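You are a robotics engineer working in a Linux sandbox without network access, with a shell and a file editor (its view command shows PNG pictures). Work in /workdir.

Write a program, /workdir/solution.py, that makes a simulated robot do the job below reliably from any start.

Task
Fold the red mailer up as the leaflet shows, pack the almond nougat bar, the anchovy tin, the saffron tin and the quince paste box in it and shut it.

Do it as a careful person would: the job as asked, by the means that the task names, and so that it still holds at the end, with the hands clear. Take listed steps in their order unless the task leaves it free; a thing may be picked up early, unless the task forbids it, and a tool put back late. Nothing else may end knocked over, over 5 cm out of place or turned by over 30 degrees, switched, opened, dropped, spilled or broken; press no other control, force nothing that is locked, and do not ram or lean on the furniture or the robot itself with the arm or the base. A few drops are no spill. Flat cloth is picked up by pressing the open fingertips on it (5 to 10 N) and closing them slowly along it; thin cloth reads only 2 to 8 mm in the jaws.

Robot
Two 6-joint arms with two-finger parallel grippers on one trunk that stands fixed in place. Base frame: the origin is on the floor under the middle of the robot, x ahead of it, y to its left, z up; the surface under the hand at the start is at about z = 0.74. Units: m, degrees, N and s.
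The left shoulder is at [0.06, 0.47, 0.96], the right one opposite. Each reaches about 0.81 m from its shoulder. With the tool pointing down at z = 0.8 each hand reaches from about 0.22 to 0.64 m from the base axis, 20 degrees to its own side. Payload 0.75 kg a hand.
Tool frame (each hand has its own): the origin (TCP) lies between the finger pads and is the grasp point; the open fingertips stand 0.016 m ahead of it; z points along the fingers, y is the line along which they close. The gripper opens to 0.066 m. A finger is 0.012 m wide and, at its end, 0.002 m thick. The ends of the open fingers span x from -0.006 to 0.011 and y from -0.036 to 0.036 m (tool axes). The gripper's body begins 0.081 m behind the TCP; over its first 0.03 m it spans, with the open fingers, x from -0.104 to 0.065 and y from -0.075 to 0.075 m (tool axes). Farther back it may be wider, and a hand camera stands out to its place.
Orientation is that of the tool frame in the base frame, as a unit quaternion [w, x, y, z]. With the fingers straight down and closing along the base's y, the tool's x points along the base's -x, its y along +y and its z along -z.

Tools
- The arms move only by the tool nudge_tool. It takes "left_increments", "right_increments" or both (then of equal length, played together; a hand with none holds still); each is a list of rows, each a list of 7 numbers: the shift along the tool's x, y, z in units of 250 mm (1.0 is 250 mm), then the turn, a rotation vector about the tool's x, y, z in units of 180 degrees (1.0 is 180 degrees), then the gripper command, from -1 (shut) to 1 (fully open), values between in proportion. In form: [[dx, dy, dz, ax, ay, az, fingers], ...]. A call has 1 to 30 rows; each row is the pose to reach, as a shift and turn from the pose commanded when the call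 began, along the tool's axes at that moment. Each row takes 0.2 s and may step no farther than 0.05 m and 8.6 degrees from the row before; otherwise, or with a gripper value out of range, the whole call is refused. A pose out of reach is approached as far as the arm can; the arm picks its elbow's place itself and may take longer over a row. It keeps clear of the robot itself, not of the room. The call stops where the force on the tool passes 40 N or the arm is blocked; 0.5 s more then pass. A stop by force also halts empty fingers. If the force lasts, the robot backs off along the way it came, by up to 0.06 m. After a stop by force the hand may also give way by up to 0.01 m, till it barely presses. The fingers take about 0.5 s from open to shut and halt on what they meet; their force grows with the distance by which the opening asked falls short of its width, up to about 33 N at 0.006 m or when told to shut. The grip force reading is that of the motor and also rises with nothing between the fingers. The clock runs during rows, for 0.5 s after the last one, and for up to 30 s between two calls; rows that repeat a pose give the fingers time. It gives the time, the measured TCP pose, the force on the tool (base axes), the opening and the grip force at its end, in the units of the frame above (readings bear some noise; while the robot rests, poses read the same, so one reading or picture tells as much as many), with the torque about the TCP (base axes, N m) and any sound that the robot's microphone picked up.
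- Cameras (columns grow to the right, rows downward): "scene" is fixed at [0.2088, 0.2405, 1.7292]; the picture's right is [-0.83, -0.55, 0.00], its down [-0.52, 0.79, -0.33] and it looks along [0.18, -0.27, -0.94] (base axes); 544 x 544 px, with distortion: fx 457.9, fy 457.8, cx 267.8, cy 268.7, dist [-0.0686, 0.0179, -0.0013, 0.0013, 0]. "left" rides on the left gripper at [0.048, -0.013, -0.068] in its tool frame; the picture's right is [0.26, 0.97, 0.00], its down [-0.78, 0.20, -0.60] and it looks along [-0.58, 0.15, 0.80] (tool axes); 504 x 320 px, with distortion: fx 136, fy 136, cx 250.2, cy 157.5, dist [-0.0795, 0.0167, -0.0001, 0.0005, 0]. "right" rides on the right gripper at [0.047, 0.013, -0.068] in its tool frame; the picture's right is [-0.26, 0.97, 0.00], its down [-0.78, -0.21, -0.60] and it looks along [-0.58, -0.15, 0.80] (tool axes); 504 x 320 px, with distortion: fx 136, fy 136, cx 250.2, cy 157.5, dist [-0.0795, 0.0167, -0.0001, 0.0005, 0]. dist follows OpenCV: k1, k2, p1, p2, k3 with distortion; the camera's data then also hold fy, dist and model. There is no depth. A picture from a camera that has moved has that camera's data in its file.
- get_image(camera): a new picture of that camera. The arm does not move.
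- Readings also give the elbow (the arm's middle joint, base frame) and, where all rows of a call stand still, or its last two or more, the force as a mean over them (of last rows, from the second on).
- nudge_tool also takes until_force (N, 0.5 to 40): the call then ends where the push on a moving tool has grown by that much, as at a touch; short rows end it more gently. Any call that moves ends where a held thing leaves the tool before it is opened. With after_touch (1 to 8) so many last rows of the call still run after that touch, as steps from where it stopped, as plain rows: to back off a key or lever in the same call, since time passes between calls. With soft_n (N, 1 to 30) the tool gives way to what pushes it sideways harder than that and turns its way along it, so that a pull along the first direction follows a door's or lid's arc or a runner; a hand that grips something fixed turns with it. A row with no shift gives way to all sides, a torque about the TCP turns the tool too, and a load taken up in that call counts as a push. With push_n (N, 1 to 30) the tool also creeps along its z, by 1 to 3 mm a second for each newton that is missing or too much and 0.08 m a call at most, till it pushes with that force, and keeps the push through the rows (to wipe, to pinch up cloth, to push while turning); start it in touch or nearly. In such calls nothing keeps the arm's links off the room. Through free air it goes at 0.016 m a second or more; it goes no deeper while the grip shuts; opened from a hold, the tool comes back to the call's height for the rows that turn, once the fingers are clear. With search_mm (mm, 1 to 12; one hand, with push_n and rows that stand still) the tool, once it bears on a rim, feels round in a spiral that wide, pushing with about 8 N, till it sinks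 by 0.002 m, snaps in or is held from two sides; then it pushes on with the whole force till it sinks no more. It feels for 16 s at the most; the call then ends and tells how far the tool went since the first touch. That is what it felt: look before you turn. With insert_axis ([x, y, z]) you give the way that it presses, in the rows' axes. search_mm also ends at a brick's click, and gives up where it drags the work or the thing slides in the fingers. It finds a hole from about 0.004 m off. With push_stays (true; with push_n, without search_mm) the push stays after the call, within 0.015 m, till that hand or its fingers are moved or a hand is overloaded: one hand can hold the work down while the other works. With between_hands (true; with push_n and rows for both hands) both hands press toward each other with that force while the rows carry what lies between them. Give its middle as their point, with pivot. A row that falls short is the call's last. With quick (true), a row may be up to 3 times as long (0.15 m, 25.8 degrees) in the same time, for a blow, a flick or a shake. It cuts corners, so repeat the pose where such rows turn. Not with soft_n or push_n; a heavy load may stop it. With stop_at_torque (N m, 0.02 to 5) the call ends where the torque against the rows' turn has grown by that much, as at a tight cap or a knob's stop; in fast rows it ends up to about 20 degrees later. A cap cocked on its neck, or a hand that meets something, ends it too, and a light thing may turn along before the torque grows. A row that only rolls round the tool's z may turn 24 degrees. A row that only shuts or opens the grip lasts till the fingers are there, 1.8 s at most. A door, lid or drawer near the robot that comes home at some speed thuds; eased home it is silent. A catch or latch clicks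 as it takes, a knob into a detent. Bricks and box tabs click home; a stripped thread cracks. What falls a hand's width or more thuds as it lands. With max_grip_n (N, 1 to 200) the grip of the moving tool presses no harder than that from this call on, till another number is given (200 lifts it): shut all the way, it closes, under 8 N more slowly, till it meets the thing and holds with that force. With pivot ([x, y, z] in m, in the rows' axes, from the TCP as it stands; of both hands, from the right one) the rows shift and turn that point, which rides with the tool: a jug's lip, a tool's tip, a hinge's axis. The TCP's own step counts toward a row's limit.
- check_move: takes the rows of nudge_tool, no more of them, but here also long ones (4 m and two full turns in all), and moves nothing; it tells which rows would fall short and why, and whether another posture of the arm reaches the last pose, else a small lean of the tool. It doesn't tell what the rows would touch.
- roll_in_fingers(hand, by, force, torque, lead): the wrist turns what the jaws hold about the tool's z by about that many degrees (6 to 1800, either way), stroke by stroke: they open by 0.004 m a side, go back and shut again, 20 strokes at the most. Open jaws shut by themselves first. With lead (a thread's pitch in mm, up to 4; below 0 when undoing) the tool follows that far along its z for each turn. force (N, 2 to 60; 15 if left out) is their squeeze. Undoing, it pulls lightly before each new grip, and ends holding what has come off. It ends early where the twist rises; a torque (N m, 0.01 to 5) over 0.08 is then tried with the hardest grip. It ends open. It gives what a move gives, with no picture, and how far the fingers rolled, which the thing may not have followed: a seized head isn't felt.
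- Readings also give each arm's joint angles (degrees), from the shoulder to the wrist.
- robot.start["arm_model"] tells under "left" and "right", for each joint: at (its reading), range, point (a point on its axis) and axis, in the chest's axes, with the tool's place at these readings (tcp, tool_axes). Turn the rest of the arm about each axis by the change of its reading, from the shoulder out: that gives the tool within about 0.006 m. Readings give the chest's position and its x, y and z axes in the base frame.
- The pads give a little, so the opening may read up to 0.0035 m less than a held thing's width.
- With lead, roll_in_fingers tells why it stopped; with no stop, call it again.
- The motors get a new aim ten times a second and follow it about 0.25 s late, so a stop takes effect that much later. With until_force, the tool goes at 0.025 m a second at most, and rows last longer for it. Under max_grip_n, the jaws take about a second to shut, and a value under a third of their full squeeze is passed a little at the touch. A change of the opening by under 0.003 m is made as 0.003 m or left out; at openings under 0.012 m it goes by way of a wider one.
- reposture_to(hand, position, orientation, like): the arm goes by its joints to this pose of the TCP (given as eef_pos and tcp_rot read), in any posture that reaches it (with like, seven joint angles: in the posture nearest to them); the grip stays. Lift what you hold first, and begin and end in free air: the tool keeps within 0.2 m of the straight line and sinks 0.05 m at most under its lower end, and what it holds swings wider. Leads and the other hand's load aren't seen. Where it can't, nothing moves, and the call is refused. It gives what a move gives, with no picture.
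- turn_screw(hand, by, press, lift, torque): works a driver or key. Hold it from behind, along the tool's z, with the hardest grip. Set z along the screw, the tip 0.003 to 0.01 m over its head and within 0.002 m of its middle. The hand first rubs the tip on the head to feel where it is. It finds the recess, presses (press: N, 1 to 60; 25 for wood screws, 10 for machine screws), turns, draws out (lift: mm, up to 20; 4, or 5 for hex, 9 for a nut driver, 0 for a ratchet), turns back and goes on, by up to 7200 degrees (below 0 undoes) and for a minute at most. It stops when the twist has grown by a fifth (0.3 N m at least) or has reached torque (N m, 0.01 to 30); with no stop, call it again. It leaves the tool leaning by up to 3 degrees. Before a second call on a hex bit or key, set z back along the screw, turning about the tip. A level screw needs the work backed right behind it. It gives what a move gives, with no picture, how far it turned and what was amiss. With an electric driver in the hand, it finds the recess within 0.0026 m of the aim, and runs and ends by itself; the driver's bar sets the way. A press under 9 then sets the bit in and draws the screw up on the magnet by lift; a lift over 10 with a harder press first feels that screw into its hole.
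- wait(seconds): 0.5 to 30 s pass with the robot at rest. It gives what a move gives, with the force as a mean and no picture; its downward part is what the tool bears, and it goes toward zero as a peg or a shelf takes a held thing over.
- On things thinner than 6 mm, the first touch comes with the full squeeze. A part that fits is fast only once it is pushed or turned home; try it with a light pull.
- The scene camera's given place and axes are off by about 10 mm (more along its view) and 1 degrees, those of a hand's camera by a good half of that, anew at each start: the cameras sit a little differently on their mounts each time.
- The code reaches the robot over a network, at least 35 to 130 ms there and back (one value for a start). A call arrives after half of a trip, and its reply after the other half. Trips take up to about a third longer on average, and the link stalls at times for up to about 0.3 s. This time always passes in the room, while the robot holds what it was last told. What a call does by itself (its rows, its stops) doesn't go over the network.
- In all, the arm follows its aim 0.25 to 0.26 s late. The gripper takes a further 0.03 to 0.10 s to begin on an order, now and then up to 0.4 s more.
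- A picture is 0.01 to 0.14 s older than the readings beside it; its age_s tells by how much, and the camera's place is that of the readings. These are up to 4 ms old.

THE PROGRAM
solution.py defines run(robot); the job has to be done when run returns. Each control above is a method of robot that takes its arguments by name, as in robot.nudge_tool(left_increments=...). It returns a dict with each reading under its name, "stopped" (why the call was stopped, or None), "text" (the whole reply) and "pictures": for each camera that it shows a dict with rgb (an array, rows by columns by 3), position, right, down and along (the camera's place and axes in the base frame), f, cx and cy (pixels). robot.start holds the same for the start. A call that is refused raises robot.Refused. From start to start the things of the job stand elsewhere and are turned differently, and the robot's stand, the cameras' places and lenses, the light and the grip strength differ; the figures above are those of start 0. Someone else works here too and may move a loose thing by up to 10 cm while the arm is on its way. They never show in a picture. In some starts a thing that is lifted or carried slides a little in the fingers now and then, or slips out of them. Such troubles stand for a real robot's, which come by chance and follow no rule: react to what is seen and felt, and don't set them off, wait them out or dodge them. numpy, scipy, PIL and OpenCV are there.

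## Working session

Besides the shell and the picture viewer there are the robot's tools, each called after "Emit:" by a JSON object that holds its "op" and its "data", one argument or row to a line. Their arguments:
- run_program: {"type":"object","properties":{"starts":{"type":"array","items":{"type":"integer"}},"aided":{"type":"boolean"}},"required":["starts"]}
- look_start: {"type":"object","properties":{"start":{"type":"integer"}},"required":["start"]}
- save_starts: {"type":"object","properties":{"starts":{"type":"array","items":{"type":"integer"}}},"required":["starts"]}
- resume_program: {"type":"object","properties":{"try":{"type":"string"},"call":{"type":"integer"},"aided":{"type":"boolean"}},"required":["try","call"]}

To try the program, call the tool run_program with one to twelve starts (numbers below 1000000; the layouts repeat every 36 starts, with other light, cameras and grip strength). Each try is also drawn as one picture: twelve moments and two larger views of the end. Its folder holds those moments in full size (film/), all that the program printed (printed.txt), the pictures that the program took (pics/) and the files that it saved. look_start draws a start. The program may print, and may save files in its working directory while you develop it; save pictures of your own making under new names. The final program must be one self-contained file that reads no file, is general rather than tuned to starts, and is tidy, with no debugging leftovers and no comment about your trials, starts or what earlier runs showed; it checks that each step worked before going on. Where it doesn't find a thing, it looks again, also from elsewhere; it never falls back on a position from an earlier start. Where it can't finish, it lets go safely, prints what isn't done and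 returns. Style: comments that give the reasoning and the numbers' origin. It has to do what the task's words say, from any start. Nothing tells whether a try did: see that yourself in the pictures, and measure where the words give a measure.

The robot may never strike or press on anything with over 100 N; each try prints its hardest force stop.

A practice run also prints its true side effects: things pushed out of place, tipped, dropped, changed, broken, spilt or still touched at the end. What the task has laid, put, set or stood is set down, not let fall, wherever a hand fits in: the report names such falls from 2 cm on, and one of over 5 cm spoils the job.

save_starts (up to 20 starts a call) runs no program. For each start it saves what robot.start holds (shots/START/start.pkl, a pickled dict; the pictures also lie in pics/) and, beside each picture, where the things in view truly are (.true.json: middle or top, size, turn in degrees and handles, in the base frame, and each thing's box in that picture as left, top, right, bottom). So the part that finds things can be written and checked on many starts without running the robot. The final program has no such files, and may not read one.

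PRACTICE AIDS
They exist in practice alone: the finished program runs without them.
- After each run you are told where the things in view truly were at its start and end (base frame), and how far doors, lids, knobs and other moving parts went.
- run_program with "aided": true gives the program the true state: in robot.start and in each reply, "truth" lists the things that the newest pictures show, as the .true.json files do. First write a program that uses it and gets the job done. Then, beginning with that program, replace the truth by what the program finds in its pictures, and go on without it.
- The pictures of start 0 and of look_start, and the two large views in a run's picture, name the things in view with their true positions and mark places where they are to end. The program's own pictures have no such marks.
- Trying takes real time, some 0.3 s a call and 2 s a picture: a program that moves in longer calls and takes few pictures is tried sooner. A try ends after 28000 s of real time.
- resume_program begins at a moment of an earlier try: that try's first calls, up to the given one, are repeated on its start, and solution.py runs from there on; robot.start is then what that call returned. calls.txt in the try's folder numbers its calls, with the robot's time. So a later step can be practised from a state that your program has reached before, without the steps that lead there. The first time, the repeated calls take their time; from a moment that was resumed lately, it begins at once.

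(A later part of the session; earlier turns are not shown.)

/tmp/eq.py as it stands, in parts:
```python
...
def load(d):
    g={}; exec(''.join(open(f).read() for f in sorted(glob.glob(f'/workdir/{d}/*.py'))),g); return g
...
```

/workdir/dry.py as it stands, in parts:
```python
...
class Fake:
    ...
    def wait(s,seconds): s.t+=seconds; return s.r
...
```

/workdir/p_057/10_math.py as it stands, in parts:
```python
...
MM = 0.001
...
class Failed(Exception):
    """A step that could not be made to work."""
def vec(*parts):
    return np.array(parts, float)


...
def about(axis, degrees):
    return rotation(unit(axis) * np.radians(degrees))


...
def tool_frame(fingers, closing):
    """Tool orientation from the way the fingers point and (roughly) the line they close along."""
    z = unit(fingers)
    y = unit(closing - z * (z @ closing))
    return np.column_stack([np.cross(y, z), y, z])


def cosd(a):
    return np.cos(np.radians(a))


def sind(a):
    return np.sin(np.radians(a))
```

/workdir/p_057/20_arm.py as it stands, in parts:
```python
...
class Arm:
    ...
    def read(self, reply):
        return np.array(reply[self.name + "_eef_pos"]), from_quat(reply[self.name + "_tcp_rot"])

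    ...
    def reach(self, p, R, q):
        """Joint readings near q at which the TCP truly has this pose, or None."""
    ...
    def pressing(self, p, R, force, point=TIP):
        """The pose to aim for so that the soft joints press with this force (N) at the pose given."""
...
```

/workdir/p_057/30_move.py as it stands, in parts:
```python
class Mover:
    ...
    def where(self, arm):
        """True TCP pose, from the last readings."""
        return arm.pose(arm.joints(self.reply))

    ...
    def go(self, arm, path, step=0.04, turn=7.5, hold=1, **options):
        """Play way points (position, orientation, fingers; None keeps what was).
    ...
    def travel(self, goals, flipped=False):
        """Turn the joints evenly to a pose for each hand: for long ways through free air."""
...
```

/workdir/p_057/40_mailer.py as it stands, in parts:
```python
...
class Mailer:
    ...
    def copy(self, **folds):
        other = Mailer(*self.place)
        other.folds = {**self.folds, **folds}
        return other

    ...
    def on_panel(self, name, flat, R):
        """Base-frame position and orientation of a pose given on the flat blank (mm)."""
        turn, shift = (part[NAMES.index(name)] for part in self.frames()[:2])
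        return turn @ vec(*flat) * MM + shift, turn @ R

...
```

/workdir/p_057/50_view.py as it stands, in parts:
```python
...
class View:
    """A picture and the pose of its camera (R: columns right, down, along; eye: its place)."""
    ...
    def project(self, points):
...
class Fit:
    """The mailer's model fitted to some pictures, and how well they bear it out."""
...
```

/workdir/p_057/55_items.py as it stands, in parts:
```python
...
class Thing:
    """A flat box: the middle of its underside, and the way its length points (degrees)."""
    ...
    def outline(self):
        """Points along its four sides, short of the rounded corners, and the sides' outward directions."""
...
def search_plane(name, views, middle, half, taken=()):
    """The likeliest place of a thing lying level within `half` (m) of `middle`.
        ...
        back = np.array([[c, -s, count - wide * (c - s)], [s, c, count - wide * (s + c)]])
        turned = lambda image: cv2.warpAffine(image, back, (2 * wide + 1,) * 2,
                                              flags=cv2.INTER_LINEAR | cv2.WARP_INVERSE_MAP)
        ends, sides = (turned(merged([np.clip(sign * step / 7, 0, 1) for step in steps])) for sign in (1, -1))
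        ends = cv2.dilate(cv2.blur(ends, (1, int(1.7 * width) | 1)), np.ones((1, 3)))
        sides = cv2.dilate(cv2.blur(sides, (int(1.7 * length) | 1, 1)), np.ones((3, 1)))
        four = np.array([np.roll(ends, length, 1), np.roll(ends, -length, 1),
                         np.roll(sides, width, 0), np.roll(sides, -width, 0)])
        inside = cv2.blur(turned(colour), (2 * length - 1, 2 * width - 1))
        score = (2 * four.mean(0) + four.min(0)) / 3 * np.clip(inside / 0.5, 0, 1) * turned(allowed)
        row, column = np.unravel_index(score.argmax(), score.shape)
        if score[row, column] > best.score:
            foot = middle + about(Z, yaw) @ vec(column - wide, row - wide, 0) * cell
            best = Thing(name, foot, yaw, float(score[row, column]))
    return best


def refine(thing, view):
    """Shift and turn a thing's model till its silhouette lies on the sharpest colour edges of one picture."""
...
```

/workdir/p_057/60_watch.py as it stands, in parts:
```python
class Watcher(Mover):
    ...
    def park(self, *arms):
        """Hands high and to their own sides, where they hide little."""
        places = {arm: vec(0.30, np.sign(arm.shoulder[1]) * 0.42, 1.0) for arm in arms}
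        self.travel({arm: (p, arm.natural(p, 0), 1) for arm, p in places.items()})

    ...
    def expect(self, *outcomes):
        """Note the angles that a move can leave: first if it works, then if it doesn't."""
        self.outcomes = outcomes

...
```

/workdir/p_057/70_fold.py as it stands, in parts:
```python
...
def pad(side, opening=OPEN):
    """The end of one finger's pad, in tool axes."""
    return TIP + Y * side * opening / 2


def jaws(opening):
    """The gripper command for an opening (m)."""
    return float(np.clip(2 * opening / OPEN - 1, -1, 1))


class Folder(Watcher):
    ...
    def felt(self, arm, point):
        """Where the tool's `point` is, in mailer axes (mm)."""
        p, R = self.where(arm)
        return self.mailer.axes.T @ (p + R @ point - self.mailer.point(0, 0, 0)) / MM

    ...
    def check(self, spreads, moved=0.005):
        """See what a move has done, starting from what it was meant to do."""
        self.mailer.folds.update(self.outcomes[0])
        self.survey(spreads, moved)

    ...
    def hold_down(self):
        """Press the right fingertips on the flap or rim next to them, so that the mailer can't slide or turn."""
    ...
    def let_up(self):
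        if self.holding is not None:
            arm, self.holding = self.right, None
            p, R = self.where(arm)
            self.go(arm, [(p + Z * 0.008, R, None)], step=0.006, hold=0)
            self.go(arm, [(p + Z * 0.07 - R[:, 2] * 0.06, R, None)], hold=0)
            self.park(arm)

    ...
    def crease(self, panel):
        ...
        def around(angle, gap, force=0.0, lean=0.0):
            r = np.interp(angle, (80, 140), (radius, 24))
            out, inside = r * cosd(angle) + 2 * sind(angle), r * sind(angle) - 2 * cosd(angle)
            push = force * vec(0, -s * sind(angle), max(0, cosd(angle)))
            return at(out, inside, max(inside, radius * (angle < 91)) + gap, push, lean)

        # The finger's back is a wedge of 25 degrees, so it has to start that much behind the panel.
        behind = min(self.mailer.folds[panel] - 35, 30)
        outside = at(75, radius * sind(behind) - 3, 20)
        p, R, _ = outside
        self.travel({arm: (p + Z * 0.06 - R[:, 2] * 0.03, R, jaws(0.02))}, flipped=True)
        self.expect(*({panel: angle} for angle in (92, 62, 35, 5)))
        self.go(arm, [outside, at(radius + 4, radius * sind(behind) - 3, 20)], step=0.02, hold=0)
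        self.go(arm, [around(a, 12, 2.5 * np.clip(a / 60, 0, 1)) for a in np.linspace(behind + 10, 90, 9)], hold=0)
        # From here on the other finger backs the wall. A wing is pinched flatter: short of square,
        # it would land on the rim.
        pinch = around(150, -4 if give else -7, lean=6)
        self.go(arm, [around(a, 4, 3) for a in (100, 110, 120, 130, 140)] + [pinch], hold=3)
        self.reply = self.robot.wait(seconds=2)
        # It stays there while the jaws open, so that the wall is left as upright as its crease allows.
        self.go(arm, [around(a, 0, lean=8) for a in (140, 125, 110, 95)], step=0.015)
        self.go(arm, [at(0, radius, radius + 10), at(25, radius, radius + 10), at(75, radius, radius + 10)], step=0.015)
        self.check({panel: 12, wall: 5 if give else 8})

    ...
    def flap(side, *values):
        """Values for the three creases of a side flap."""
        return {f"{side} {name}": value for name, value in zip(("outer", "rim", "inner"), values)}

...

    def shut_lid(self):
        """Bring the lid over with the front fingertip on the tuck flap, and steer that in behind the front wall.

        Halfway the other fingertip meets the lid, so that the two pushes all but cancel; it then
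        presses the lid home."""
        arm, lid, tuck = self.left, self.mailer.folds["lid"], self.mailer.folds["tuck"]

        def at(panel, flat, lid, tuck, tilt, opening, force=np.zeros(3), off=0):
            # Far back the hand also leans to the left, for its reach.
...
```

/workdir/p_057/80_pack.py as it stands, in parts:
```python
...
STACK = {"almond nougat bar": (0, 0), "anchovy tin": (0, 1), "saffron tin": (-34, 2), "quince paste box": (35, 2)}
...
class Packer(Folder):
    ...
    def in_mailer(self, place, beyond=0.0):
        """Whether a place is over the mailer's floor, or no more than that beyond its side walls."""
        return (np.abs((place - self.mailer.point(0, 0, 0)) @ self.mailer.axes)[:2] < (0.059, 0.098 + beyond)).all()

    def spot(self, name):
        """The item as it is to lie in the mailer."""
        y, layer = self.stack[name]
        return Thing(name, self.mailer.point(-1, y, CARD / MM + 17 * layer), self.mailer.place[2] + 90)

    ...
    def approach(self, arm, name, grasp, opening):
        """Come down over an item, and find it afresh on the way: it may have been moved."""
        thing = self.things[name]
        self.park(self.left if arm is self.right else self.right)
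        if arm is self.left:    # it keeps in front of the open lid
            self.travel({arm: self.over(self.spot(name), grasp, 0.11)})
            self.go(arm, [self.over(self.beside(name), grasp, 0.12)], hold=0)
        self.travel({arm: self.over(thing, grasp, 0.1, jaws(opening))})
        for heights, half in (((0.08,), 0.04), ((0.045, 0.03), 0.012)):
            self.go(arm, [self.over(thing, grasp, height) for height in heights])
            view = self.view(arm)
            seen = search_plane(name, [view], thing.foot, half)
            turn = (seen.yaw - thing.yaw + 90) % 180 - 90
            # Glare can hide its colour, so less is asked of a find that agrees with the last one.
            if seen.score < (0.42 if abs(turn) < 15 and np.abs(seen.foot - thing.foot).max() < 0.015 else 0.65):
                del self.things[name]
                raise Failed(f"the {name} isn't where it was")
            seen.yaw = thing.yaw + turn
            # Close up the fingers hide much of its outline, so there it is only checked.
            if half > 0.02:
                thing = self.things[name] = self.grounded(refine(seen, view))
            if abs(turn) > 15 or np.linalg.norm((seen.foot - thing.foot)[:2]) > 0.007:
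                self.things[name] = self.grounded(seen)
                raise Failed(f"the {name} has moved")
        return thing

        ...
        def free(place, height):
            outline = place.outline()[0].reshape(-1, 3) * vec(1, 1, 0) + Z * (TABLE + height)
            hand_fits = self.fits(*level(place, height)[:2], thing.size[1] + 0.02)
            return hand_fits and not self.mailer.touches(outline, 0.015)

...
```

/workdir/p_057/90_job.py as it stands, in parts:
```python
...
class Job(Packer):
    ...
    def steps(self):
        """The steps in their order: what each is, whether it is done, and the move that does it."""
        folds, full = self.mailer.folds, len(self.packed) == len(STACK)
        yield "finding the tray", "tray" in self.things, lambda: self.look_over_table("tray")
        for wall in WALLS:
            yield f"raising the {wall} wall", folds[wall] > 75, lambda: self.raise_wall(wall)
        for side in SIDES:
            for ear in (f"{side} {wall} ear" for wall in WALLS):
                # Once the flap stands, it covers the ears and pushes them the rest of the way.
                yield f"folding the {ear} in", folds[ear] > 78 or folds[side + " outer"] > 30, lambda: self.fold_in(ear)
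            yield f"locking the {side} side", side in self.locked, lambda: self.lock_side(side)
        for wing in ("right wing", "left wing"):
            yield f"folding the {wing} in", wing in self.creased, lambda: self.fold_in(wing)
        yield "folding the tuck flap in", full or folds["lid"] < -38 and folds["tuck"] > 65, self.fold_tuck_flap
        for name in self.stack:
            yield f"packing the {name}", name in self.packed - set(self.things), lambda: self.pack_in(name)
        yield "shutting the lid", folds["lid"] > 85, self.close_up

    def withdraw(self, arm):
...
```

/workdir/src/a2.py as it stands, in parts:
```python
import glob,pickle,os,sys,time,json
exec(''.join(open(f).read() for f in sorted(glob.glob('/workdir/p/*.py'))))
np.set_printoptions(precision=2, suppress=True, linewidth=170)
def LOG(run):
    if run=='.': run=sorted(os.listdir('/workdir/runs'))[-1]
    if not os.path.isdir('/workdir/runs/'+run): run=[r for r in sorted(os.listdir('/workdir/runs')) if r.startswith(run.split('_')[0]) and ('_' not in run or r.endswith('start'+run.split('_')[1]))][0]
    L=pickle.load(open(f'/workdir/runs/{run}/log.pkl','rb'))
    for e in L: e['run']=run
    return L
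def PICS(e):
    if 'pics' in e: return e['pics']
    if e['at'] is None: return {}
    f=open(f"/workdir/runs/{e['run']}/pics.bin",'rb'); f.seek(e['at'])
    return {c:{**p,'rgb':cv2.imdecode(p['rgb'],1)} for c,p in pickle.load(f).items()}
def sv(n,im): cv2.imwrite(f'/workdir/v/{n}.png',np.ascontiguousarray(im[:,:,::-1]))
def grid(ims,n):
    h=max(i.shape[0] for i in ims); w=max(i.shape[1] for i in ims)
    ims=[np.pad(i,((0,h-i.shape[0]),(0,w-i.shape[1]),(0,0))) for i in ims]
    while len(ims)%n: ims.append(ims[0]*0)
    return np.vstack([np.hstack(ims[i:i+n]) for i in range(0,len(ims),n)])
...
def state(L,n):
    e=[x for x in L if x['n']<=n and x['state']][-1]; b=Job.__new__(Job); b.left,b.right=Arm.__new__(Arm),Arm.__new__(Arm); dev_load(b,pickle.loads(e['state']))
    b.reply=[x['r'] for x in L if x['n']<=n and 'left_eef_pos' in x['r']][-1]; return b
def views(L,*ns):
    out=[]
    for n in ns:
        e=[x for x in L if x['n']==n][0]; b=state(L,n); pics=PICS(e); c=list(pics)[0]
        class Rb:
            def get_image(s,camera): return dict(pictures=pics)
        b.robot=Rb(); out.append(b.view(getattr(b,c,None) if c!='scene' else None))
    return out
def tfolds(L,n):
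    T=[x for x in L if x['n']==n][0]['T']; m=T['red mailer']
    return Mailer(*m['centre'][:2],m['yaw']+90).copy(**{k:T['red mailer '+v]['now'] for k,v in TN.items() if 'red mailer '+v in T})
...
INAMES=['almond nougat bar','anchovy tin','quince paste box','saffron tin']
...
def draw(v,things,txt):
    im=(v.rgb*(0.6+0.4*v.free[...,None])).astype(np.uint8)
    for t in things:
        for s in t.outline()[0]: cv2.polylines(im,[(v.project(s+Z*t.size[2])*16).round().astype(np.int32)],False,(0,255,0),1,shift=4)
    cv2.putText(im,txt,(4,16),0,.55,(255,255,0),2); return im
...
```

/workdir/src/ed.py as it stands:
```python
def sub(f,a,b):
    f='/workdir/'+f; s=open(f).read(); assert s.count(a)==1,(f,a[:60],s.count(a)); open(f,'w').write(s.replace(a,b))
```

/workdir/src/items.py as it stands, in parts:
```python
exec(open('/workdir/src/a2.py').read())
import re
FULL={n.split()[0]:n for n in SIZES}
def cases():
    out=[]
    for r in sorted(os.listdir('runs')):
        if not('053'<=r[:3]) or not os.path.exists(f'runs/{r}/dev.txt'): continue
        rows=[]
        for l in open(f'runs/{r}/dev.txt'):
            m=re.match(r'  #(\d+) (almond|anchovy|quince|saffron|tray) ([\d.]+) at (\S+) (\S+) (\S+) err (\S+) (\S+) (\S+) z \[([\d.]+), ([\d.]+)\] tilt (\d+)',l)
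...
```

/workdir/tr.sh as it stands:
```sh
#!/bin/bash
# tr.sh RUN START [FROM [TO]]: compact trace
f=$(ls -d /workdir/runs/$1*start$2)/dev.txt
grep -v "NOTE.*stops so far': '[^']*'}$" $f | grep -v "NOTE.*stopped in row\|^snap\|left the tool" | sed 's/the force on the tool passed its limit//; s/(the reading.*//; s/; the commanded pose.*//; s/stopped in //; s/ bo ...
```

```bash
cd /workdir && export OMP_NUM_THREADS=1 && cat > /tmp/b.py <<'EOF'
exec(open('/workdir/src/a2.py').read())
import re
for run in sorted(os.listdir('runs')):
    if run[:3] not in('054','055','056','059') or not os.path.exists(f'runs/{run}/log.pkl'): continue
    txt=open(f'runs/{run}/dev.txt').read(); L=LOG(run)
    t=[int(x) for x in re.findall(r'#(\d+) pack_in',txt)]; c=[int(x) for x in re.findall(r'#(\d+) close_up',txt)]+[L[-1]['n']]
    if not t: continue
    last=None
    for e in L:
        if t[0]<=e['n']<=c[0]:
            T=e['T']; now=vec(T['red mailer lid']['now'],T['red mailer tuck flap']['now'],*vec(*T['red mailer']['centre'][:2])*1e3,T['red mailer']['yaw'])
            if last is not None and np.abs(now-last)[:2].max()>1.5:
                st=max(x for x in t if x<e['n']); b=state(L,e['n'])
                print(run,e['n'],'step+',e['n']-st,re.findall(rf'#{st} pack_in (\w+)',txt),(now-last).round(),'R',b.where(b.right)[0].round(3),'box',now[2:].round())
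            last=now
EOF
python3 /tmp/b.py; ./tr.sh 059 1026 340 | grep -v "hold_down" | head -40;  ./tr.sh 059 1003 0 70 | grep -i "almond\|tray\|anch"; ./tr.sh 059 235 380 | head -24
```

```text
054_start162 493 step+ 11 ['almond'] [-10.  -9.  -9.  87.  54.] R [ 0.3  -0.42  1.  ] box [361. 412. -41.]
054_start162 495 step+ 13 ['almond'] [ 11.  15. -72.  10.  20.] R [ 0.3  -0.42  1.  ] box [289. 422. -21.]
054_start162 498 step+ 16 ['almond'] [ 3. -6. -2.  6.  4.] R [ 0.3  -0.42  1.  ] box [287. 428. -17.]
054_start162 501 step+ 19 ['almond'] [-18. -16.  22.  46.  22.] R [ 0.3  -0.42  1.  ] box [309. 474.   5.]
054_start162 502 step+ 20 ['almond'] [9. 0. 0. 0. 0.] R [ 0.3  -0.42  1.  ] box [309. 474.   5.]
054_start162 506 step+ 24 ['almond'] [0. 2. 0. 0. 0.] R [ 0.3  -0.42  1.  ] box [309. 474.   5.]
054_start162 515 step+ 1 ['almond'] [-8. -2.  4. 30. 15.] R [ 0.3  -0.42  1.  ] box [313. 504.  20.]
054_start162 516 step+ 2 ['almond'] [8. 0. 0. 0. 0.] R [ 0.3  -0.42  1.  ] box [313. 504.  20.]
054_start162 524 step+ 10 ['almond'] [0. 2. 0. 0. 0.] R [ 0.3  -0.42  1.  ] box [370. 324. -96.]
055_start210 448 step+ 2 ['almond'] [ -4. -14.  10.  -2.   6.] R [ 0.57 -0.12  0.87] box [352.  55. -89.]
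056_start238 494 step+ 21 ['anchovy'] [  3.  -0.   0. -68.   7.] R [ 0.33 -0.11  0.79] box [346.  27. -87.]
056_start247 507 step+ 23 ['saffron'] [ -3.  -0.  14. -16.  -8.] R [ 0.3  -0.42  1.  ] box [ 379.  284. -105.]
059_start1002 394 step+ 2 ['almond'] [ -3. -16.  11.  -3.   6.] R [ 0.57 -0.12  0.87] box [356.  51. -90.]
  #340 anchovy 0.90 at 0.456 -0.085 136 err -5 4 2 
#348 pack_in anchovy tin t=862
  #354 anchovy 0.93 at 0.340 0.134 88 err -6 1 2 z [0.74, 0.757] tilt 0
  #356 anchovy 0.94 at 0.339 0.135 84 err -7 2 -2 z [0.74, 0.757] tilt 0
  #363 carry 0.373 0.320 -5 err -5 2 0 ag 0.85 
  #370 anchovy 0.90 at 0.367 0.320 84 err -7 0 -1 z [0.743, 0.76] tilt 0
  #370 anchovy 0.90 at 0.367 0.320 84 err -7 0 -1 z [0.743, 0.76] tilt 0
#370 pack_in saffron tin t=896
  #374 saffron 0.93 at 0.357 -0.123 44 err -3 5 0 
  #376 saffron 0.86 at 0.354 -0.125 44 err -6 3 0 
#384 pack_in saffron tin t=923
  #390 saffron 0.88 at 0.346 0.135 88 err -6 0 2 z [0.74, 0.756] tilt 0
  #392 saffron 0.92 at 0.345 0.137 88 err -7 2 2 z [0.74, 0.756] tilt 0
  #399 carry 0.373 0.320 -5 err -5 2 0 ag 0.85 
  #406 saffron 0.67 at 0.362 0.288 88 err -8 3 3 z [0.76, 0.776] tilt 0
  #406 saffron 0.74 at 0.369 0.338 84 err -1 53 -1 z [0.76, 0.776] tilt 0
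#406 pack_in quince paste t=957
  #410 quince 0.97 at 0.414 -0.185 44 err -4 4 0 
  #412 quince 0.96 at 0.414 -0.186 44 err -4 3 0 
#420 pack_in quince paste t=982
  #426 quince 0.92 at 0.342 0.134 84 err -6 2 -1 z [0.74, 0.757] tilt 0
  #428 quince 0.95 at 0.341 0.135 84 err -7 3 -1 z [0.74, 0.757] tilt 0
  #435 carry 0.373 0.320 -5 err -5 3 0 ag 0.85 
  #442 quince 0.91 at 0.368 0.360 84 err -7 5 -1 z [0.76, 0.777] tilt 0
  #442 quince 0.91 at 0.368 0.360 84 err -7 5 -1 z [0.76, 0.777] tilt 0
#442 pack_in almond nougat bar t=1015
  #448 almond 0.71 at 0.520 -0.042 136 err 2 -7 2 
  FAILED 448 Failed("the left hand can't reach [ 0.52  -0.04   0.812]") ['pack_in:1938', 'pack:1777', 'approach:1650', 'go:253']
#448 recover t=1025
  #455 survey 0.373 0.320 -5 err -8 2 0 ag 0.83 
#455 pack_in almond nougat bar t=1038
  #461 almond 0.65 at 0.521 -0.042 132 err 3 -7 -2 
  #463 almond 0.67 at 0.518 -0.038 136 err 0 -3 2 
  #470 carry 0.373 0.320 -5 err -8 2 -0 ag 0.88 
  #477 almond 0.64 at 0.365 0.330 84 err -6 -4 -1 z [0.777, 0.794] tilt 0
  #477 almond 0.66 at 0.365 0.332 84 err -6 -2 -1 z [0.777, 0.794] tilt 0
#477 pack_in almond nougat bar t=1074
  #483 almond 0.96 at 0.363 0.334 84 err -8 0 -1 z [0.777, 0.794] tilt 0
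  #485 almond 0.91 at 0.364 0.334 84 err -7 0 -1 z [0.777, 0.794] tilt 0
  #492 carry 0.373 0.320 -5 err -8 3 0 ag 0.63 
#36 look_over_table tray t=88
  #43 tray 0.90 at 0.476 -0.121 156 err 1 4 2 z [0.74, 0.753] tilt 0
  #43 almond 0.89 at 0.571 -0.163 64 err 8 5 0 
  #43 anchovy 0.67 at 0.499 -0.129 64 err 6 5 0 
  #380 saffron 0.01 at 0.476 -0.275 108 err 66 11 83 
  FAILED 380 Failed("the saffron tin isn't where it was") ['pack_in:1938', 'pack:1777', 'approach:1657']
#380 recover t=895
  #387 survey 0.350 0.058 -5 err 1 -4 0 ag 0.80 
#387 pack_in saffron tin t=906
 >387 look_over_table saffron tin 
  #394 tray 0.85 at 0.399 -0.281 24 err 1 -2 -1 z [0.74, 0.753] tilt 0
  #394 quince 0.97 at 0.452 -0.207 24 err -1 0 -1 
  #394 saffron 0.84 at 0.411 -0.286 24 err 1 0 -1 
  #398 saffron 0.90 at 0.409 -0.287 24 err -1 -1 -1 
  #400 saffron 0.90 at 0.409 -0.287 24 err -1 -1 -1 
  #407 carry 0.350 0.058 -5 err -1 -3 -0 ag 0.82 
  #414 saffron 0.77 at 0.343 0.023 80 err -2 0 -4 z [0.777, 0.793] tilt 0
  #414 saffron 0.77 at 0.343 0.023 80 err -2 0 -4 z [0.777, 0.793] tilt 0
#414 pack_in quince paste t=949
  #418 quince 0.96 at 0.451 -0.209 24 err -2 -2 -1 
  #420 quince 0.95 at 0.451 -0.209 24 err -2 -2 -1 
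  #427 carry 0.350 0.058 -5 err -0 -1 0 ag 0.77 
  #434 quince 0.97 at 0.352 0.092 84 err 1 0 -1 z [0.777, 0.794] tilt 0
  #434 quince 0.97 at 0.352 0.092 84 err 1 0 -1 z [0.777, 0.794] tilt 0
#434 close_up t=980
  #439 hold_down 0.350 0.058 -5 err -1 -2 -0 ag 0.84 
  #455 survey 0.338 0.060 -5 err -0 -1 0 ag 0.95 lid 91/94, tuck 88/88
#455 finish t=1028
```

```bash
cd /workdir && export OMP_NUM_THREADS=1 && cat > /tmp/b.py <<'EOF'
exec(open('/workdir/src/a2.py').read())
L=LOG('059_1003'); ims=[]
for n in(357,359,383):
    v=views(L,n)[0]; b=state(L,n-1); T=[e for e in L if e['n']==n][0]['T']['almond nougat bar']
    th=b.things['almond nougat bar']; s=search_plane(th.name,[v],th.foot,0.04 if n!=359 else 0.012); r=refine(s,v)
    tr=Thing(th.name,vec(*T['centre'][:2],th.foot[2]),T['yaw'])
    u=about(Z,tr.yaw)
    print(n,[((x.foot-tr.foot)@u*1e3).round(1) for x in(th,s,r)],s.score,th.foot)
    im=draw(v,[r],str(n)); 
    for sd in tr.outline()[0]: cv2.polylines(im,[(v.project(sd+Z*tr.size[2])*16).round().astype(np.int32)],False,(255,0,255),1,shift=4)
    ims.append(im)
sv('a',grid(ims,3))
EOF
python3 /tmp/b.py
```

```text
357 [array([-8.5,  5.2,  0. ]), array([-14.5,   1.2,   0. ]), array([-20.5,   2.2,   0. ])] 0.723130464553833 [ 0.57 -0.16  0.74]
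359 [array([-20.5,   2.2,   0. ]), array([-12.5,   0.2,   0. ]), array([-16.5,   1.8,   0. ])] 0.6698198914527893 [ 0.57 -0.15  0.74]
383 [array([-14.5,   2. ,   0. ]), array([-22.5,  -0. ,   0. ]), array([-21.5,   2.2,   0. ])] 0.6922010779380798 [ 0.57 -0.16  0.74]
```

View /workdir/v/a.png

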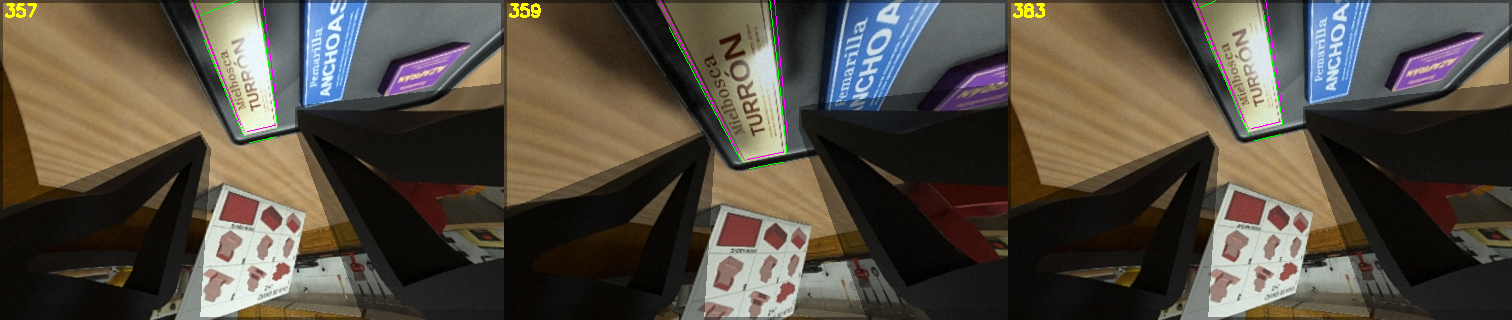

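```bash
cd /workdir && export OMP_NUM_THREADS=1 && cat > src/mkI.py <<'EOF'
exec(open('/workdir/src/items.py').read())
C=[c for c in cases() if c['kind'] in('first','close','inside') and c['flat'] and c['run'][:3]>='054']; out=[]; L=None; seen=set()
for c in C:
    if (c['run'],c['n']) in seen: continue
    seen.add((c['run'],c['n']))
    if L is None or L[0]['run']!=c['run']: L=LOG(c['run']); E={e['n']:e for e in L}
    n=c['n']
    while E[n]['kind']!='get_image' or 'scene' in PICS(E[n]) : n-=1
    if c['kind']=='inside' and n!=c['n']-1: continue
    try: b=state(L,n); v=views(L,n)[0]
    except Exception as e: continue
    T=E[n]['T'].get(c['name'])
    if not T: continue
    if c['kind']=='inside':
        b.stack=getattr(b,'stack',STACK); mid=b.spot(c['name']).foot
    elif c['name'] in b.things: mid=b.things[c['name']].foot
    else: continue
    if np.linalg.norm(mid[:2]-T['centre'][:2])>0.03 or abs(T['foot_top_z'][0]-mid[2])>0.006: continue
    out.append(dict(run=c['run'],n=n,name=c['name'],kind=c['kind'],mid=mid,true=vec(*T['centre'][:2],mid[2]),yaw=T['yaw'],pic={k:getattr(v,k) for k in('rgb','R','eye','lens','dist')},free=np.packbits(v.free>0)))
pickle.dump(out,open('/tmp/I.pkl','wb')); print(len(out),{k:sum(o['kind']==k for o in out) for k in('first','close','inside')})
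EOF
time python3 src/mkI.py; ls -la /tmp/I.pkl
cat > src/evI.py <<'EOF'
exec(open('/workdir/src/a2.py').read().replace('/workdir/p/','/workdir/'+os.environ.get('P','p')+'/') if (os:=__import__('os')) else '')
I=pickle.load(open('/tmp/I.pkl','rb')); I=[o for o in I if o['kind'] in sys.argv[1].split(',')]
res=[]
for o in I:
    p=o['pic']; v=View(dict(rgb=p['rgb'],right=p['R'][:,0],down=p['R'][:,1],along=p['R'][:,2],position=p['eye'],f=p['lens'][0,0],fy=p['lens'][1,1],cx=p['lens'][0,2],cy=p['lens'][1,2],dist=p['dist']))
    v.free=np.unpackbits(o['free']).reshape(v.free.shape).astype(np.float32)
    s=search_plane(o['name'],[v],o['mid'],{'first':0.04,'close':0.012,'inside':0.01}[o['kind']]); r=refine(s,v) if o['kind']=='first' else s
    u=about(Z,o['yaw']); res.append((o['run'],o['n'],o['name'],o['kind'],s.score,((s.foot-o['true'])@u*1e3)[:2],((r.foot-o['true'])@u*1e3)[:2]))
pickle.dump(res,open(f"/tmp/res_{os.environ.get('P','p')}_{sys.argv[1]}.pkl",'wb'))
for k in sys.argv[1].split(','):
  for name in INAMES:
    R=[x for x in res if x[2]==name and x[3]==k]; sc=np.array([x[4] for x in R]); S=np.array([x[5] for x in R]); F=np.array([x[6] for x in R])
    print(k,name[:7],len(R),'score',np.percentile(sc,[0,5,25,50]),'rms s',np.sqrt((S**2).mean(0)),'r',np.sqrt((F**2).mean(0)),'big',[(x[0][:3]+'_'+x[0].split('start')[1],x[1],round(x[5][0]),round(x[6][0])) for x in R if abs(x[6][0])>9.5][:9])
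EOF
(P=p_057 python3 src/evI.py first > /tmp/o1.txt 2>&1 & P=p_057 python3 src/evI.py close,inside > /tmp/o2.txt 2>&1; wait); cat /tmp/o1.txt /tmp/o2.txt
```

```text
393 {'first': 174, 'close': 174, 'inside': 45}
-rw-r--r-- 1 agent agent 198339399 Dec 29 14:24 /tmp/I.pkl
first almond  51 score [0.65 0.69 0.84 0.94] rms s [7.94 3.7 ] r [8.61 3.58] big [('055_210', 450, 9, 11), ('059_1003', 357, -14, -12), ('059_1003', 370, -18, -22), ('059_1003', 383, -19, -22), ('059_1003', 396, -19, -21), ('059_1003', 409, -19, -22), ('059_1003', 422, -19, -21), ('059_1003', 435, -17, -21)]
first anchovy 43 score [0.82 0.85 0.88 0.91] rms s [4.06 3.95] r [3.91 4.05] big [('055_186', 366, 13, 15)]
first quince  37 score [0.69 0.92 0.95 0.96] rms s [3.81 4.91] r [3.66 4.97] big []
first saffron 43 score [0.62 0.71 0.84 0.88] rms s [4.3  4.44] r [4.29 4.33] big [('055_194', 418, 12, 10)]
close almond  53 score [0.67 0.67 0.75 0.89] rms s [6.25 3.77] r [6.25 3.77] big [('055_210', 452, 11, 11), ('056_244', 338, 10, 10), ('059_1003', 359, -12, -12), ('059_1003', 372, -12, -12), ('059_1003', 385, -13, -13), ('059_1003', 398, -13, -13), ('059_1003', 411, -13, -13), ('059_1003', 424, -11, -11), ('059_1003', 437, -13, -13)]
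close anchovy 43 score [0.76 0.85 0.87 0.91] rms s [3.82 3.76] r [3.82 3.76] big [('055_186', 368, 11, 11)]
close quince  36 score [0.9  0.92 0.95 0.95] rms s [3.93 4.86] r [3.93 4.86] big [('055_194', 466, 11, 11)]
close saffron 42 score [0.82 0.84 0.87 0.9 ] rms s [4.23 4.41] r [4.23 4.41] big [('055_194', 420, 10, 10)]
inside almond  12 score [0.64 0.67 0.88 0.92] rms s [3.48 3.31] r [3.48 3.31] big []
inside anchovy 11 score [0.78 0.81 0.85 0.87] rms s [3.17 3.11] r [3.17 3.11] big []
inside quince  11 score [0.91 0.91 0.93 0.94] rms s [2.88 2.97] r [2.88 2.97] big []
inside saffron 11 score [0.61 0.64 0.72 0.79] rms s [2.22 3.6 ] r [2.22 3.6 ] big []
real	0m27.637s
user	0m26.831s
sys	0m1.277s
```

```bash
cd /workdir && export OMP_NUM_THREADS=1 && python3 - <<'EOF'
exec(open('/workdir/src/ed.py').read())
sub('p/55_items.py','''        inside = cv2.blur(turned(colour), (2 * length - 1, 2 * width - 1))
        score = (2 * four.mean(0) + four.min(0)) / 3 * np.clip(inside / 0.5, 0, 1) * turned(allowed)
''','''        inside, strips = (cv2.blur(turned(colour), (cells, 2 * width - 1)) for cells in (2 * length - 1, 3))
        score = (2 * four.mean(0) + four.min(0)) / 3 * np.clip(inside / 0.5, 0, 1) * turned(allowed)
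        # The colour has to reach to both ends, or the tray's edge could pass for one of them.
        tips = np.minimum(np.roll(strips, length - 3, 1), np.roll(strips, 3 - length, 1))
        score *= np.clip(0.85 + tips / 2, 0, 1)
''')
EOF
(python3 src/evI.py first > /tmp/o1.txt 2>&1 & python3 src/evI.py close,inside > /tmp/o2.txt 2>&1; wait); cat /tmp/o1.txt /tmp/o2.txt
```

```text
first almond  51 score [0.65 0.67 0.84 0.94] rms s [5.32 3.77] r [5.89 3.58] big [('055_210', 450, 9, 11), ('059_1003', 357, -10, -12), ('059_1003', 370, -10, -12), ('059_1003', 383, -9, -12), ('059_1003', 396, -9, -12), ('059_1003', 409, -9, -12), ('059_1003', 422, -9, -12), ('059_1003', 435, -9, -12)]
first anchovy 43 score [0.79 0.84 0.88 0.91] rms s [4.06 3.95] r [3.91 4.05] big [('055_186', 366, 13, 15)]
first quince  37 score [0.69 0.92 0.95 0.96] rms s [3.81 4.91] r [3.66 4.97] big []
first saffron 43 score [0.62 0.71 0.84 0.88] rms s [4.3  4.44] r [4.29 4.33] big [('055_194', 418, 12, 10)]
close almond  53 score [0.66 0.66 0.75 0.89] rms s [4.89 3.69] r [4.89 3.69] big [('055_210', 452, 11, 11), ('056_244', 338, 10, 10)]
close anchovy 43 score [0.76 0.83 0.87 0.91] rms s [3.79 3.78] r [3.79 3.78] big [('055_186', 368, 11, 11)]
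close quince  36 score [0.9  0.92 0.95 0.95] rms s [3.93 4.86] r [3.93 4.86] big [('055_194', 466, 11, 11)]
close saffron 42 score [0.82 0.84 0.87 0.9 ] rms s [4.21 4.41] r [4.21 4.41] big [('055_194', 420, 10, 10)]
inside almond  12 score [0.64 0.67 0.88 0.92] rms s [3.48 3.31] r [3.48 3.31] big []
inside anchovy 11 score [0.78 0.8  0.85 0.87] rms s [3.15 3.11] r [3.15 3.11] big []
inside quince  11 score [0.91 0.91 0.93 0.94] rms s [2.88 2.97] r [2.88 2.97] big []
inside saffron 11 score [0.61 0.63 0.71 0.79] rms s [2.22 3.6 ] r [2.22 3.6 ] big []
```

```bash
cd /workdir && export OMP_NUM_THREADS=1 && grep -h "pinch\|around(150" runs/053_start108/solution.py | grep around; cat > /tmp/c.py <<'EOF'
exec(open('/workdir/src/a2.py').read())
import re
rows={}
for run in sorted(os.listdir('runs')):
    if run[:3] not in('052','053','054','055','056','059') or not os.path.exists(f'runs/{run}/log.pkl'): continue
    txt=open(f'runs/{run}/dev.txt').read()
    L=LOG(run); E={e['n']:e for e in L}
    A=lambda n,k:E[n]['T'].get('red mailer '+k,{}).get('now',np.nan)
    for t,side in re.findall(r'#(\d+) fold_in (\w+) wing',txt):
        t=int(t); w=[n for n in range(t,min(t+45,L[-1]['n']-6)) if E[n]['kind']=='wait']
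        if not w: continue
        n=w[0]; k=side+' lid wing'; est=state(L,n+6).mailer.folds[side+' wing']
        rows.setdefault((run[:3]>'053',side),[]).append((E[n]['r']['left_grip_width']*1e3,E[n]['r']['left_gripper_force'],A(n,k),A(n+2,k),est,A(n+2,'lid')))
for k,v in rows.items():
    v=np.array(v); print(k,len(v),v.mean(0),v.std(0)); print('  ',' '.join(f'{a:.1f}/{c:.0f}/{d:.0f}/{e:.0f}' for a,b,c,d,e,f in v[np.argsort(v[:,3])]))
EOF
python3 /tmp/c.py
```

```text
        self.go({arm: [around(a, 4, 3) for a in (100, 110, 120, 130, 140)] + [around(150, -4, lean=6)]}, hold=2)
(False, 'right') 7 [ 10.07   3.57 157.53  89.27  89.77   0.03] [0.25 1.02 3.53 2.24 1.94 0.67]
   10.6/151/85/86 10.2/154/87/89 10.1/156/88/90 9.8/159/91/91 9.9/161/91/90 9.9/159/91/93 10.0/162/91/91
(False, 'left') 7 [  9.14   2.67 158.7   89.86  92.98  -0.4 ] [0.89 0.87 6.03 3.31 1.61 0.55]
   10.4/146/83/92 10.1/157/89/91 9.1/155/90/93 7.4/164/90/91 9.0/161/91/93 9.0/162/92/94 9.0/165/94/96
(True, 'right') 49 [  7.05   4.75 163.98  94.45  90.91  -0.37] [ 0.93  2.98 22.33 12.9  11.73  0.62]
   6.8/11/7/11 7.4/157/88/92 7.7/162/92/92 7.0/164/93/95 7.6/163/93/90 7.8/166/93/94 8.0/164/93/94 7.6/164/94/92 7.4/164/94/92 7.7/165/94/100 6.8/164/94/92 8.0/166/94/92 8.1/166/95/92 7.3/165/95/92 7.6/167/95/94 7.4/166/95/92 7.8/166/95/92 7.5/168/96/95 7.8/166/96/92 7.6/166/96/92 7.5/166/96/92 6.9/168/96/99 7.7/166/96/92 7.5/167/96/92 7.4/166/96/92 7.3/168/97/92 7.7/168/97/92 6.9/168/97/92 7.0/168/97/92 7.3/168/97/92 7.4/169/97/92 7.6/168/97/92 6.5/169/97/92 7.4/168/97/92 7.0/168/98/92 7.3/169/98/92 7.3/169/98/92 6.7/169/98/92 7.3/168/98/92 7.2/169/98/92 7.5/169/98/92 7.6/168/99/95 4.6/172/100/92 4.8/172/100/92 4.8/172/100/92 5.0/172/100/92 5.3/172/100/92 5.0/172/100/92 5.0/172/100/92
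(True, 'left') 48 [  7.11   3.12 162.23  92.55  91.13  -0.46] [0.58 1.51 3.3  2.48 9.3  0.5 ]
   7.8/156/87/92 7.2/156/89/93 7.0/158/89/92 7.2/159/89/92 7.2/158/89/92 6.8/158/89/92 7.9/157/90/94 7.3/159/90/92 8.3/158/90/92 7.7/159/90/92 7.2/159/90/91 7.4/159/91/91 7.3/160/91/93 7.2/160/91/92 7.5/161/92/92 7.4/161/92/92 7.0/162/92/92 7.2/162/92/92 7.0/163/92/92 7.0/162/92/92 7.0/162/92/92 8.1/162/92/94 7.4/163/92/95 7.3/161/92/92 7.8/163/93/95 6.7/161/93/92 7.0/163/93/92 7.7/162/93/92 7.0/162/93/92 6.8/164/93/92 6.9/164/93/92 6.9/164/93/28 7.1/164/94/92 6.6/164/94/92 7.3/164/94/92 7.3/163/94/92 6.9/164/94/92 7.6/161/94/92 7.0/163/94/92 6.8/166/94/96 6.8/165/95/92 6.7/166/95/92 7.4/166/95/92 6.8/167/95/90 6.6/166/96/92 6.7/167/96/92 6.5/169/99/102 4.2/172/100/92
```

```bash
cd /workdir && export OMP_NUM_THREADS=1 && cat > /tmp/c.py <<'EOF'
exec(open('/workdir/src/a2.py').read())
import re
for run in sorted(os.listdir('runs'))[int(sys.argv[1])::2]:
    if run[:3] not in('054','055','059') or not os.path.exists(f'runs/{run}/log.pkl'): continue
    txt=open(f'runs/{run}/dev.txt').read(); L=LOG(run)
    c=[int(x) for x in re.findall(r'#(\d+) close_up',txt)]
    if not c: continue
    s=[int(x) for x in re.findall(r'#(\d+) survey',txt) if int(x)>c[0]+12]
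    if not s: continue
    n=s[0]; V=views(L,n-1,n); m=state(L,n+1).mailer; T=tfolds(L,n)
    if T.folds['lid']<80: continue
    out=[]
    for lid in(91,85):
        f=Fit(m.copy(lid=lid,tuck=88.5+(91-lid),back=91.3),V,{'lid':6,'tuck':3},0.004); out.append(f"{f.mailer.folds['lid']:.1f} s{f.score:.0f}")
    print(run,'true',T.folds['lid'],'est %.1f back %.1f'%(m.folds['lid'],m.folds['back']),out,flush=True)
EOF
(python3 /tmp/c.py 0 > /tmp/o1.txt 2>&1 & python3 /tmp/c.py 1 > /tmp/o2.txt 2>&1; wait); sort /tmp/o1.txt /tmp/o2.txt
```

```text
054_start144 true 91.0 est 93.4 back 90.0 ['92.8 s1219', '93.2 s1193']
054_start146 true 91.0 est 94.2 back 90.0 ['93.1 s984', '90.6 s996']
054_start151 true 91.1 est 92.3 back 90.0 ['93.5 s1157', '90.8 s1160']
054_start154 true 91.1 est 89.7 back 90.0 ['91.4 s1050', '92.3 s1051']
054_start156 true 91.0 est 93.7 back 90.0 ['91.2 s964', '91.4 s974']
054_start157 true 91.1 est 94.3 back 90.0 ['93.3 s1088', '92.5 s1085']
054_start159 true 91.0 est 94.5 back 90.0 ['92.6 s1098', '92.9 s1084']
054_start162 true 91.0 est 92.4 back 90.0 ['93.4 s1048', '93.5 s1044']
054_start169 true 91.0 est 93.2 back 90.0 ['92.1 s1191', '92.1 s1182']
054_start171 true 91.1 est 92.9 back 90.0 ['92.7 s906', '92.3 s908']
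054_start173 true 91.0 est 91.4 back 90.0 ['92.3 s1029', '91.3 s1037']
054_start175 true 91.1 est 94.5 back 90.0 ['92.9 s1227', '92.7 s1202']
055_start183 true 91.0 est 94.8 back 90.0 ['93.6 s1175', '93.4 s1171']
055_start184 true 91.3 est 93.5 back 90.0 ['93.0 s1139', '93.2 s1136']
055_start185 true 91.0 est 94.4 back 90.0 ['92.1 s1201', '92.3 s1195']
055_start186 true 91.1 est 93.8 back 90.0 ['92.4 s1108', '92.1 s1118']
055_start188 true 91.0 est 94.5 back 90.0 ['92.7 s1051', '92.6 s1056']
055_start194 true 91.0 est 92.3 back 90.0 ['93.0 s1280', '89.9 s1260']
055_start196 true 91.0 est 94.6 back 90.0 ['93.4 s1061', '93.2 s1057']
055_start201 true 91.1 est 92.8 back 90.0 ['90.6 s1074', '90.2 s1069']
055_start204 true 91.0 est 94.7 back 90.0 ['93.0 s1048', '91.2 s1055']
055_start212 true 91.1 est 94.1 back 90.0 ['92.2 s1169', '92.3 s1162']
059_start1002 true 86.4 est 88.6 back 90.0 ['88.0 s1097', '87.8 s1147']
059_start1011 true 90.9 est 94.3 back 90.0 ['93.3 s1177', '93.3 s1173']
059_start1017 true 91.0 est 96.6 back 90.0 ['94.3 s1200', '92.9 s1189']
059_start1021 true 91.1 est 92.2 back 90.0 ['93.2 s1055', '93.6 s1055']
059_start1023 true 91.0 est 95.7 back 90.0 ['92.5 s1068', '90.9 s1062']
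059_start1026 true 91.0 est 93.6 back 90.0 ['92.8 s1103', '93.0 s1100']
059_start1028 true 91.0 est 95.3 back 90.0 ['93.7 s1310', '93.7 s1297']
059_start235 true 91.0 est 94.2 back 90.0 ['92.8 s1233', '92.3 s1225']
059_start236 true 91.0 est 92.6 back 90.0 ['90.7 s1061', '85.9 s999']
059_start249 true 91.1 est 94.4 back 90.0 ['93.2 s1137', '93.2 s1119']
```

```bash
cd /workdir && export OMP_NUM_THREADS=1 && python3 - <<'EOF'
exec(open('/workdir/src/ed.py').read())
s=open('p/70_fold.py').read(); i=s.index('    def shut_lid(self):')
s=s[:i]+'''    def at_lid(self, panel, flat, lid, tuck, tilt, opening, force=np.zeros(3), off=0):
        """Way point for the front fingertip on the tuck flap, or the rear one on the lid; or `off` mm from there."""
        # Far back the hand also leans to the left, for its reach.
        leaning = about(X, np.interp(lid, (-50, 20), (-28, 0)))
        R = self.mailer.axes @ leaning @ tool_frame(X * sind(tilt) - Z * cosd(tilt), X)
        p = self.mailer.copy(lid=lid, tuck=tuck).on_panel(panel, (flat, 10, -1.3 - off), R)[0]
        point = pad(-1 if panel == "tuck" else 1, opening * MM)
        return *self.left.pressing(p - R @ point, R, self.mailer.axes @ force, point), jaws(opening * MM)

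    def tuck_in(self):
        """Bring the lid over with the front fingertip on the tuck flap, and steer that in behind the front wall.

        Halfway the other fingertip meets the lid, so that the two pushes all but cancel."""
        arm, lid, tuck = self.left, self.mailer.folds["lid"], self.mailer.folds["tuck"]

        def steer(lid, tuck, pushing=1, off=0):
            # The force that the two creases call for, at about 0.35 N m a radian each.
            force = (X * np.interp(lid, (-45, 0, 40, 70), (-1.5, -0.5, 1.5, 2.5))
                     + Z * np.interp(lid, (-45, 0), (-2, -4.5)))
            tilt = np.interp(lid, (10, 42, 75), (0, -8, 25))
            return self.at_lid("tuck", 261.6, lid, tuck, tilt, 44, force * pushing, off)

        def onward(*steps):
            return [steer(*step) for step in steps if step[0] > lid + 10]

        if lid < 5:
            self.hold_down()
        p, R, fingers = steer(lid, tuck, 0, 12)
        self.travel({arm: (p + Z * 0.02 + Y * 0.16, R, fingers)})
        self.expect(*({"lid": angle, "tuck": 88} for angle in (90, 70, 45, 20, -5, -30)))
        self.go(arm, [(p + Z * 0.012 + Y * 0.05, R, None), (p, R, None)], step=0.025)
        self.go(arm, [steer(lid + 2, tuck + 6), steer(lid + 10, max(95, tuck + 8)),
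                      *onward((-15, 100), (0, 102), (12, 102))], step=0.008)
        self.let_up()   # the right wing is about to pass the holding fingers
        # The flap's edge clears the front wall from 106 degrees on. If it is stiff it lands on the rim,
        # and the fingertip stays 76 mm up instead of 62. Then it is lifted and bent farther.
        for way, bend in ((onward((28, 102), (42, 106), (50, 109), (58, 111)), 112),
                          ([steer(52, 112), steer(46, 118), steer(52, 122), steer(58, 124)], 122)):
            self.go(arm, way + [steer(angle, bend) for angle in (63, 68, 73)], step=0.008)
            if self.felt(arm, pad(-1, 0.044))[2] < 71:
                return
        raise Failed("the tuck flap doesn't go in")

    def shut_lid(self):
        """Press the lid home with the rear fingertip, and hold it there while its crease sets."""
        arm, lid = self.left, self.mailer.folds["lid"]
        on_lid = lambda lid, tilt, opening, force, off=0: self.at_lid("lid", 184, lid, 0, tilt, opening, -Z * force, off)
        if lid < 76:
            self.tuck_in()
            way = [on_lid(74, 22, 54, 5), on_lid(76, 14, 66, 5), on_lid(83, 6, 66, 6)]
        else:
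            self.travel({arm: on_lid(90, -3, 66, 0, 120)})
            self.go(arm, [on_lid(90, -3, 66, 0, 30)], hold=0)
            way = []
        self.expect(*({"lid": angle, "tuck": 88} for angle in (90, 70, 45, 20)))
        self.go(arm, way + [on_lid(90, -3, 66, 7)], step=0.004)
        self.go(arm, [on_lid(90, -3, 66, 14)], step=0.004)
        self.reply = self.robot.wait(seconds=10)
        self.go(arm, [on_lid(90, -3, 66, 0, 3), on_lid(90, -3, 66, 0, 25)], step=0.006, hold=0)
        self.go(arm, [on_lid(90, -3, 66, 0, 120)], step=0.02, hold=0)
        self.check({"lid": 6, "tuck": 6}, 0.012)
'''
open('p/70_fold.py','w').write(s)
sub('p/70_fold.py','''        # From here on the other finger backs the wall. A wing is pinched flatter: short of square,
        # it would land on the rim.
        pinch = around(150, -4 if give else -7, lean=6)
''','''        # From here on the other finger backs the wall. A wing has to be left between 85 degrees, or it lands
        # on the rim, and 98, or it blocks the tuck flap. The right one bends farther under the same pinch.
        pinch = around(150, {"left wing": -7, "right wing": -5.5}.get(panel, -4), lean=6)
''')
sub('p/80_pack.py','''        self.park(self.left if arm is self.right else self.right)
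        if arm is self.left:    # it keeps in front of the open lid
''','''        self.park(self.left if arm is self.right else self.right)
        # Both hands have to keep off the open lid.
        if arm is self.right and not self.in_mailer(thing.foot):
            self.park(arm)
        if arm is self.left:
''')
sub('p/80_pack.py','''            if abs(turn) > 15 or np.linalg.norm((seen.foot - thing.foot)[:2]) > 0.007:
''','''            if abs(turn) > 15 or np.linalg.norm((seen.foot - thing.foot)[:2]) > (0.007 if self.tries < 4 else 0.015):
''')
sub('p/90_job.py','''        yield "shutting the lid", folds["lid"] > 85, self.close_up
''','''        # A shut lid is seen at 90 to 96 degrees. One that is seen a little short of that is pressed twice more.
        yield "shutting the lid", folds["lid"] > (90 if self.tries < 3 else 86), self.close_up
''')
EOF
sed -n 80,120p src/dev3.py; ls exp | tr '\n' ' '; grep -n "class Spy" -A45 src/dev.py | head -80
```

```text
    spy=SPY[0]=Spy(robot); t0=time.time(); b=Job.__new__(Job) if RESUME else Job(spy); spy.owner=b; Job.dev_state=dev_state
    if RESUME:
        b.robot,b.reply,b.left,b.right=spy,spy.start,Arm.__new__(Arm),Arm.__new__(Arm)
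        L=pickle.load(open(f'/workdir/runs/{RESUME[0]}/log.pkl','rb')); e=[x for x in L if x['n']==int(RESUME[1])][0]
        dev_load(b,pickle.loads(e.get('step') or e['state'])); spy.n=e['n']; spy.T={**e['T'],**spy.T}; spy.seen={k:0 for k in spy.T}; spy.log[0]['n']=spy.n
        if 'left_eef_pos' not in b.reply: b.reply=b.dev_reply
    try: main(b)
    except SystemExit: pass
    except Exception: print("FAIL",[(f.name,f.lineno) for f in traceback.extract_tb(sys.exc_info()[2]) if f.name!="g"][1:],repr(sys.exc_info()[1])[:200])
    finally:
        spy.snap(); pickle.dump(spy.log,open('log.pkl','wb')); say('real',round(time.time()-t0),'cpu',round(time.process_time()))
all.py c1.py drops.py e1.py e2.py e3.py e4.py e5.py e6.py e7.py f1.py f2.py f3.py f4.py f5.py f6.py g1.py g2.py h1.py h2.py h3.py h4.py h5.py h6.py h7.py k1.py k2.py k3.py probe.py r1.py r2.py stepwise.py 7:class Spy:
8-    """logs every call; keeps the newest truth"""
9-    def __init__(s,robot):
10-        s.r=robot; s.start=robot.start; s.Refused=robot.Refused; s.log=[]; s.T={}; s.n=0; s.owner=None; s.seen={}; s.f=open('pics.bin','wb'); s.t=0
11-        s.note(robot.start,'start',{})
12-    def note(s,r,kind,kw):
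13-        for t in r.get('truth') or []: s.T[t['name']]=t; s.seen[t['name']]=s.n
14-        s.t=r.get('time',s.t); at=None
15-        if r.get('pictures') and kind in('start','get_image'):
16-            at=s.f.tell(); pickle.dump({c:{**p,'rgb':cv2.imencode('.png',p['rgb'])[1]} for c,p in r['pictures'].items()},s.f); s.f.flush()
17-        s.log.append(dict(n=s.n,kind=kind,kw={k:v for k,v in kw.items() if 'incr' not in k},r={k:v for k,v in r.items() if k not in('pictures','truth')},T=dict(s.T),at=at,state=None))
18-    def snap(s,key='state'):
19-        if s.owner is not None:
20-            try: s.log[-1][key]=pickle.dumps(s.owner.dev_state())
21-            except Exception as e: say('snap',e)
22-    def __getattr__(s,k):
23-        f=getattr(s.r,k)
24-        def g(**kw):
25-            (k=='get_image') and s.snap(); r=f(**kw); s.n+=1; s.note(r,k,kw)
26-            if r.get('stopped'): say('  STOP',s.n,r['stopped'][:90])
27-            elif 'out of reach' in r.get('text',''): say('  REACH',s.n,[(a,b) for a,b in r.items() if 'reach' in a])
28-            odd={a:b for a,b in r.items() if not a.startswith(('left','right','chest')) and a not in('stopped','text','time','truth','pictures') and a not in s.start and not a.startswith('stop')}
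29-            if odd and k!='get_image': say('  NOTE',s.n,str(odd)[:120])
30-            return r
31-        return g
```

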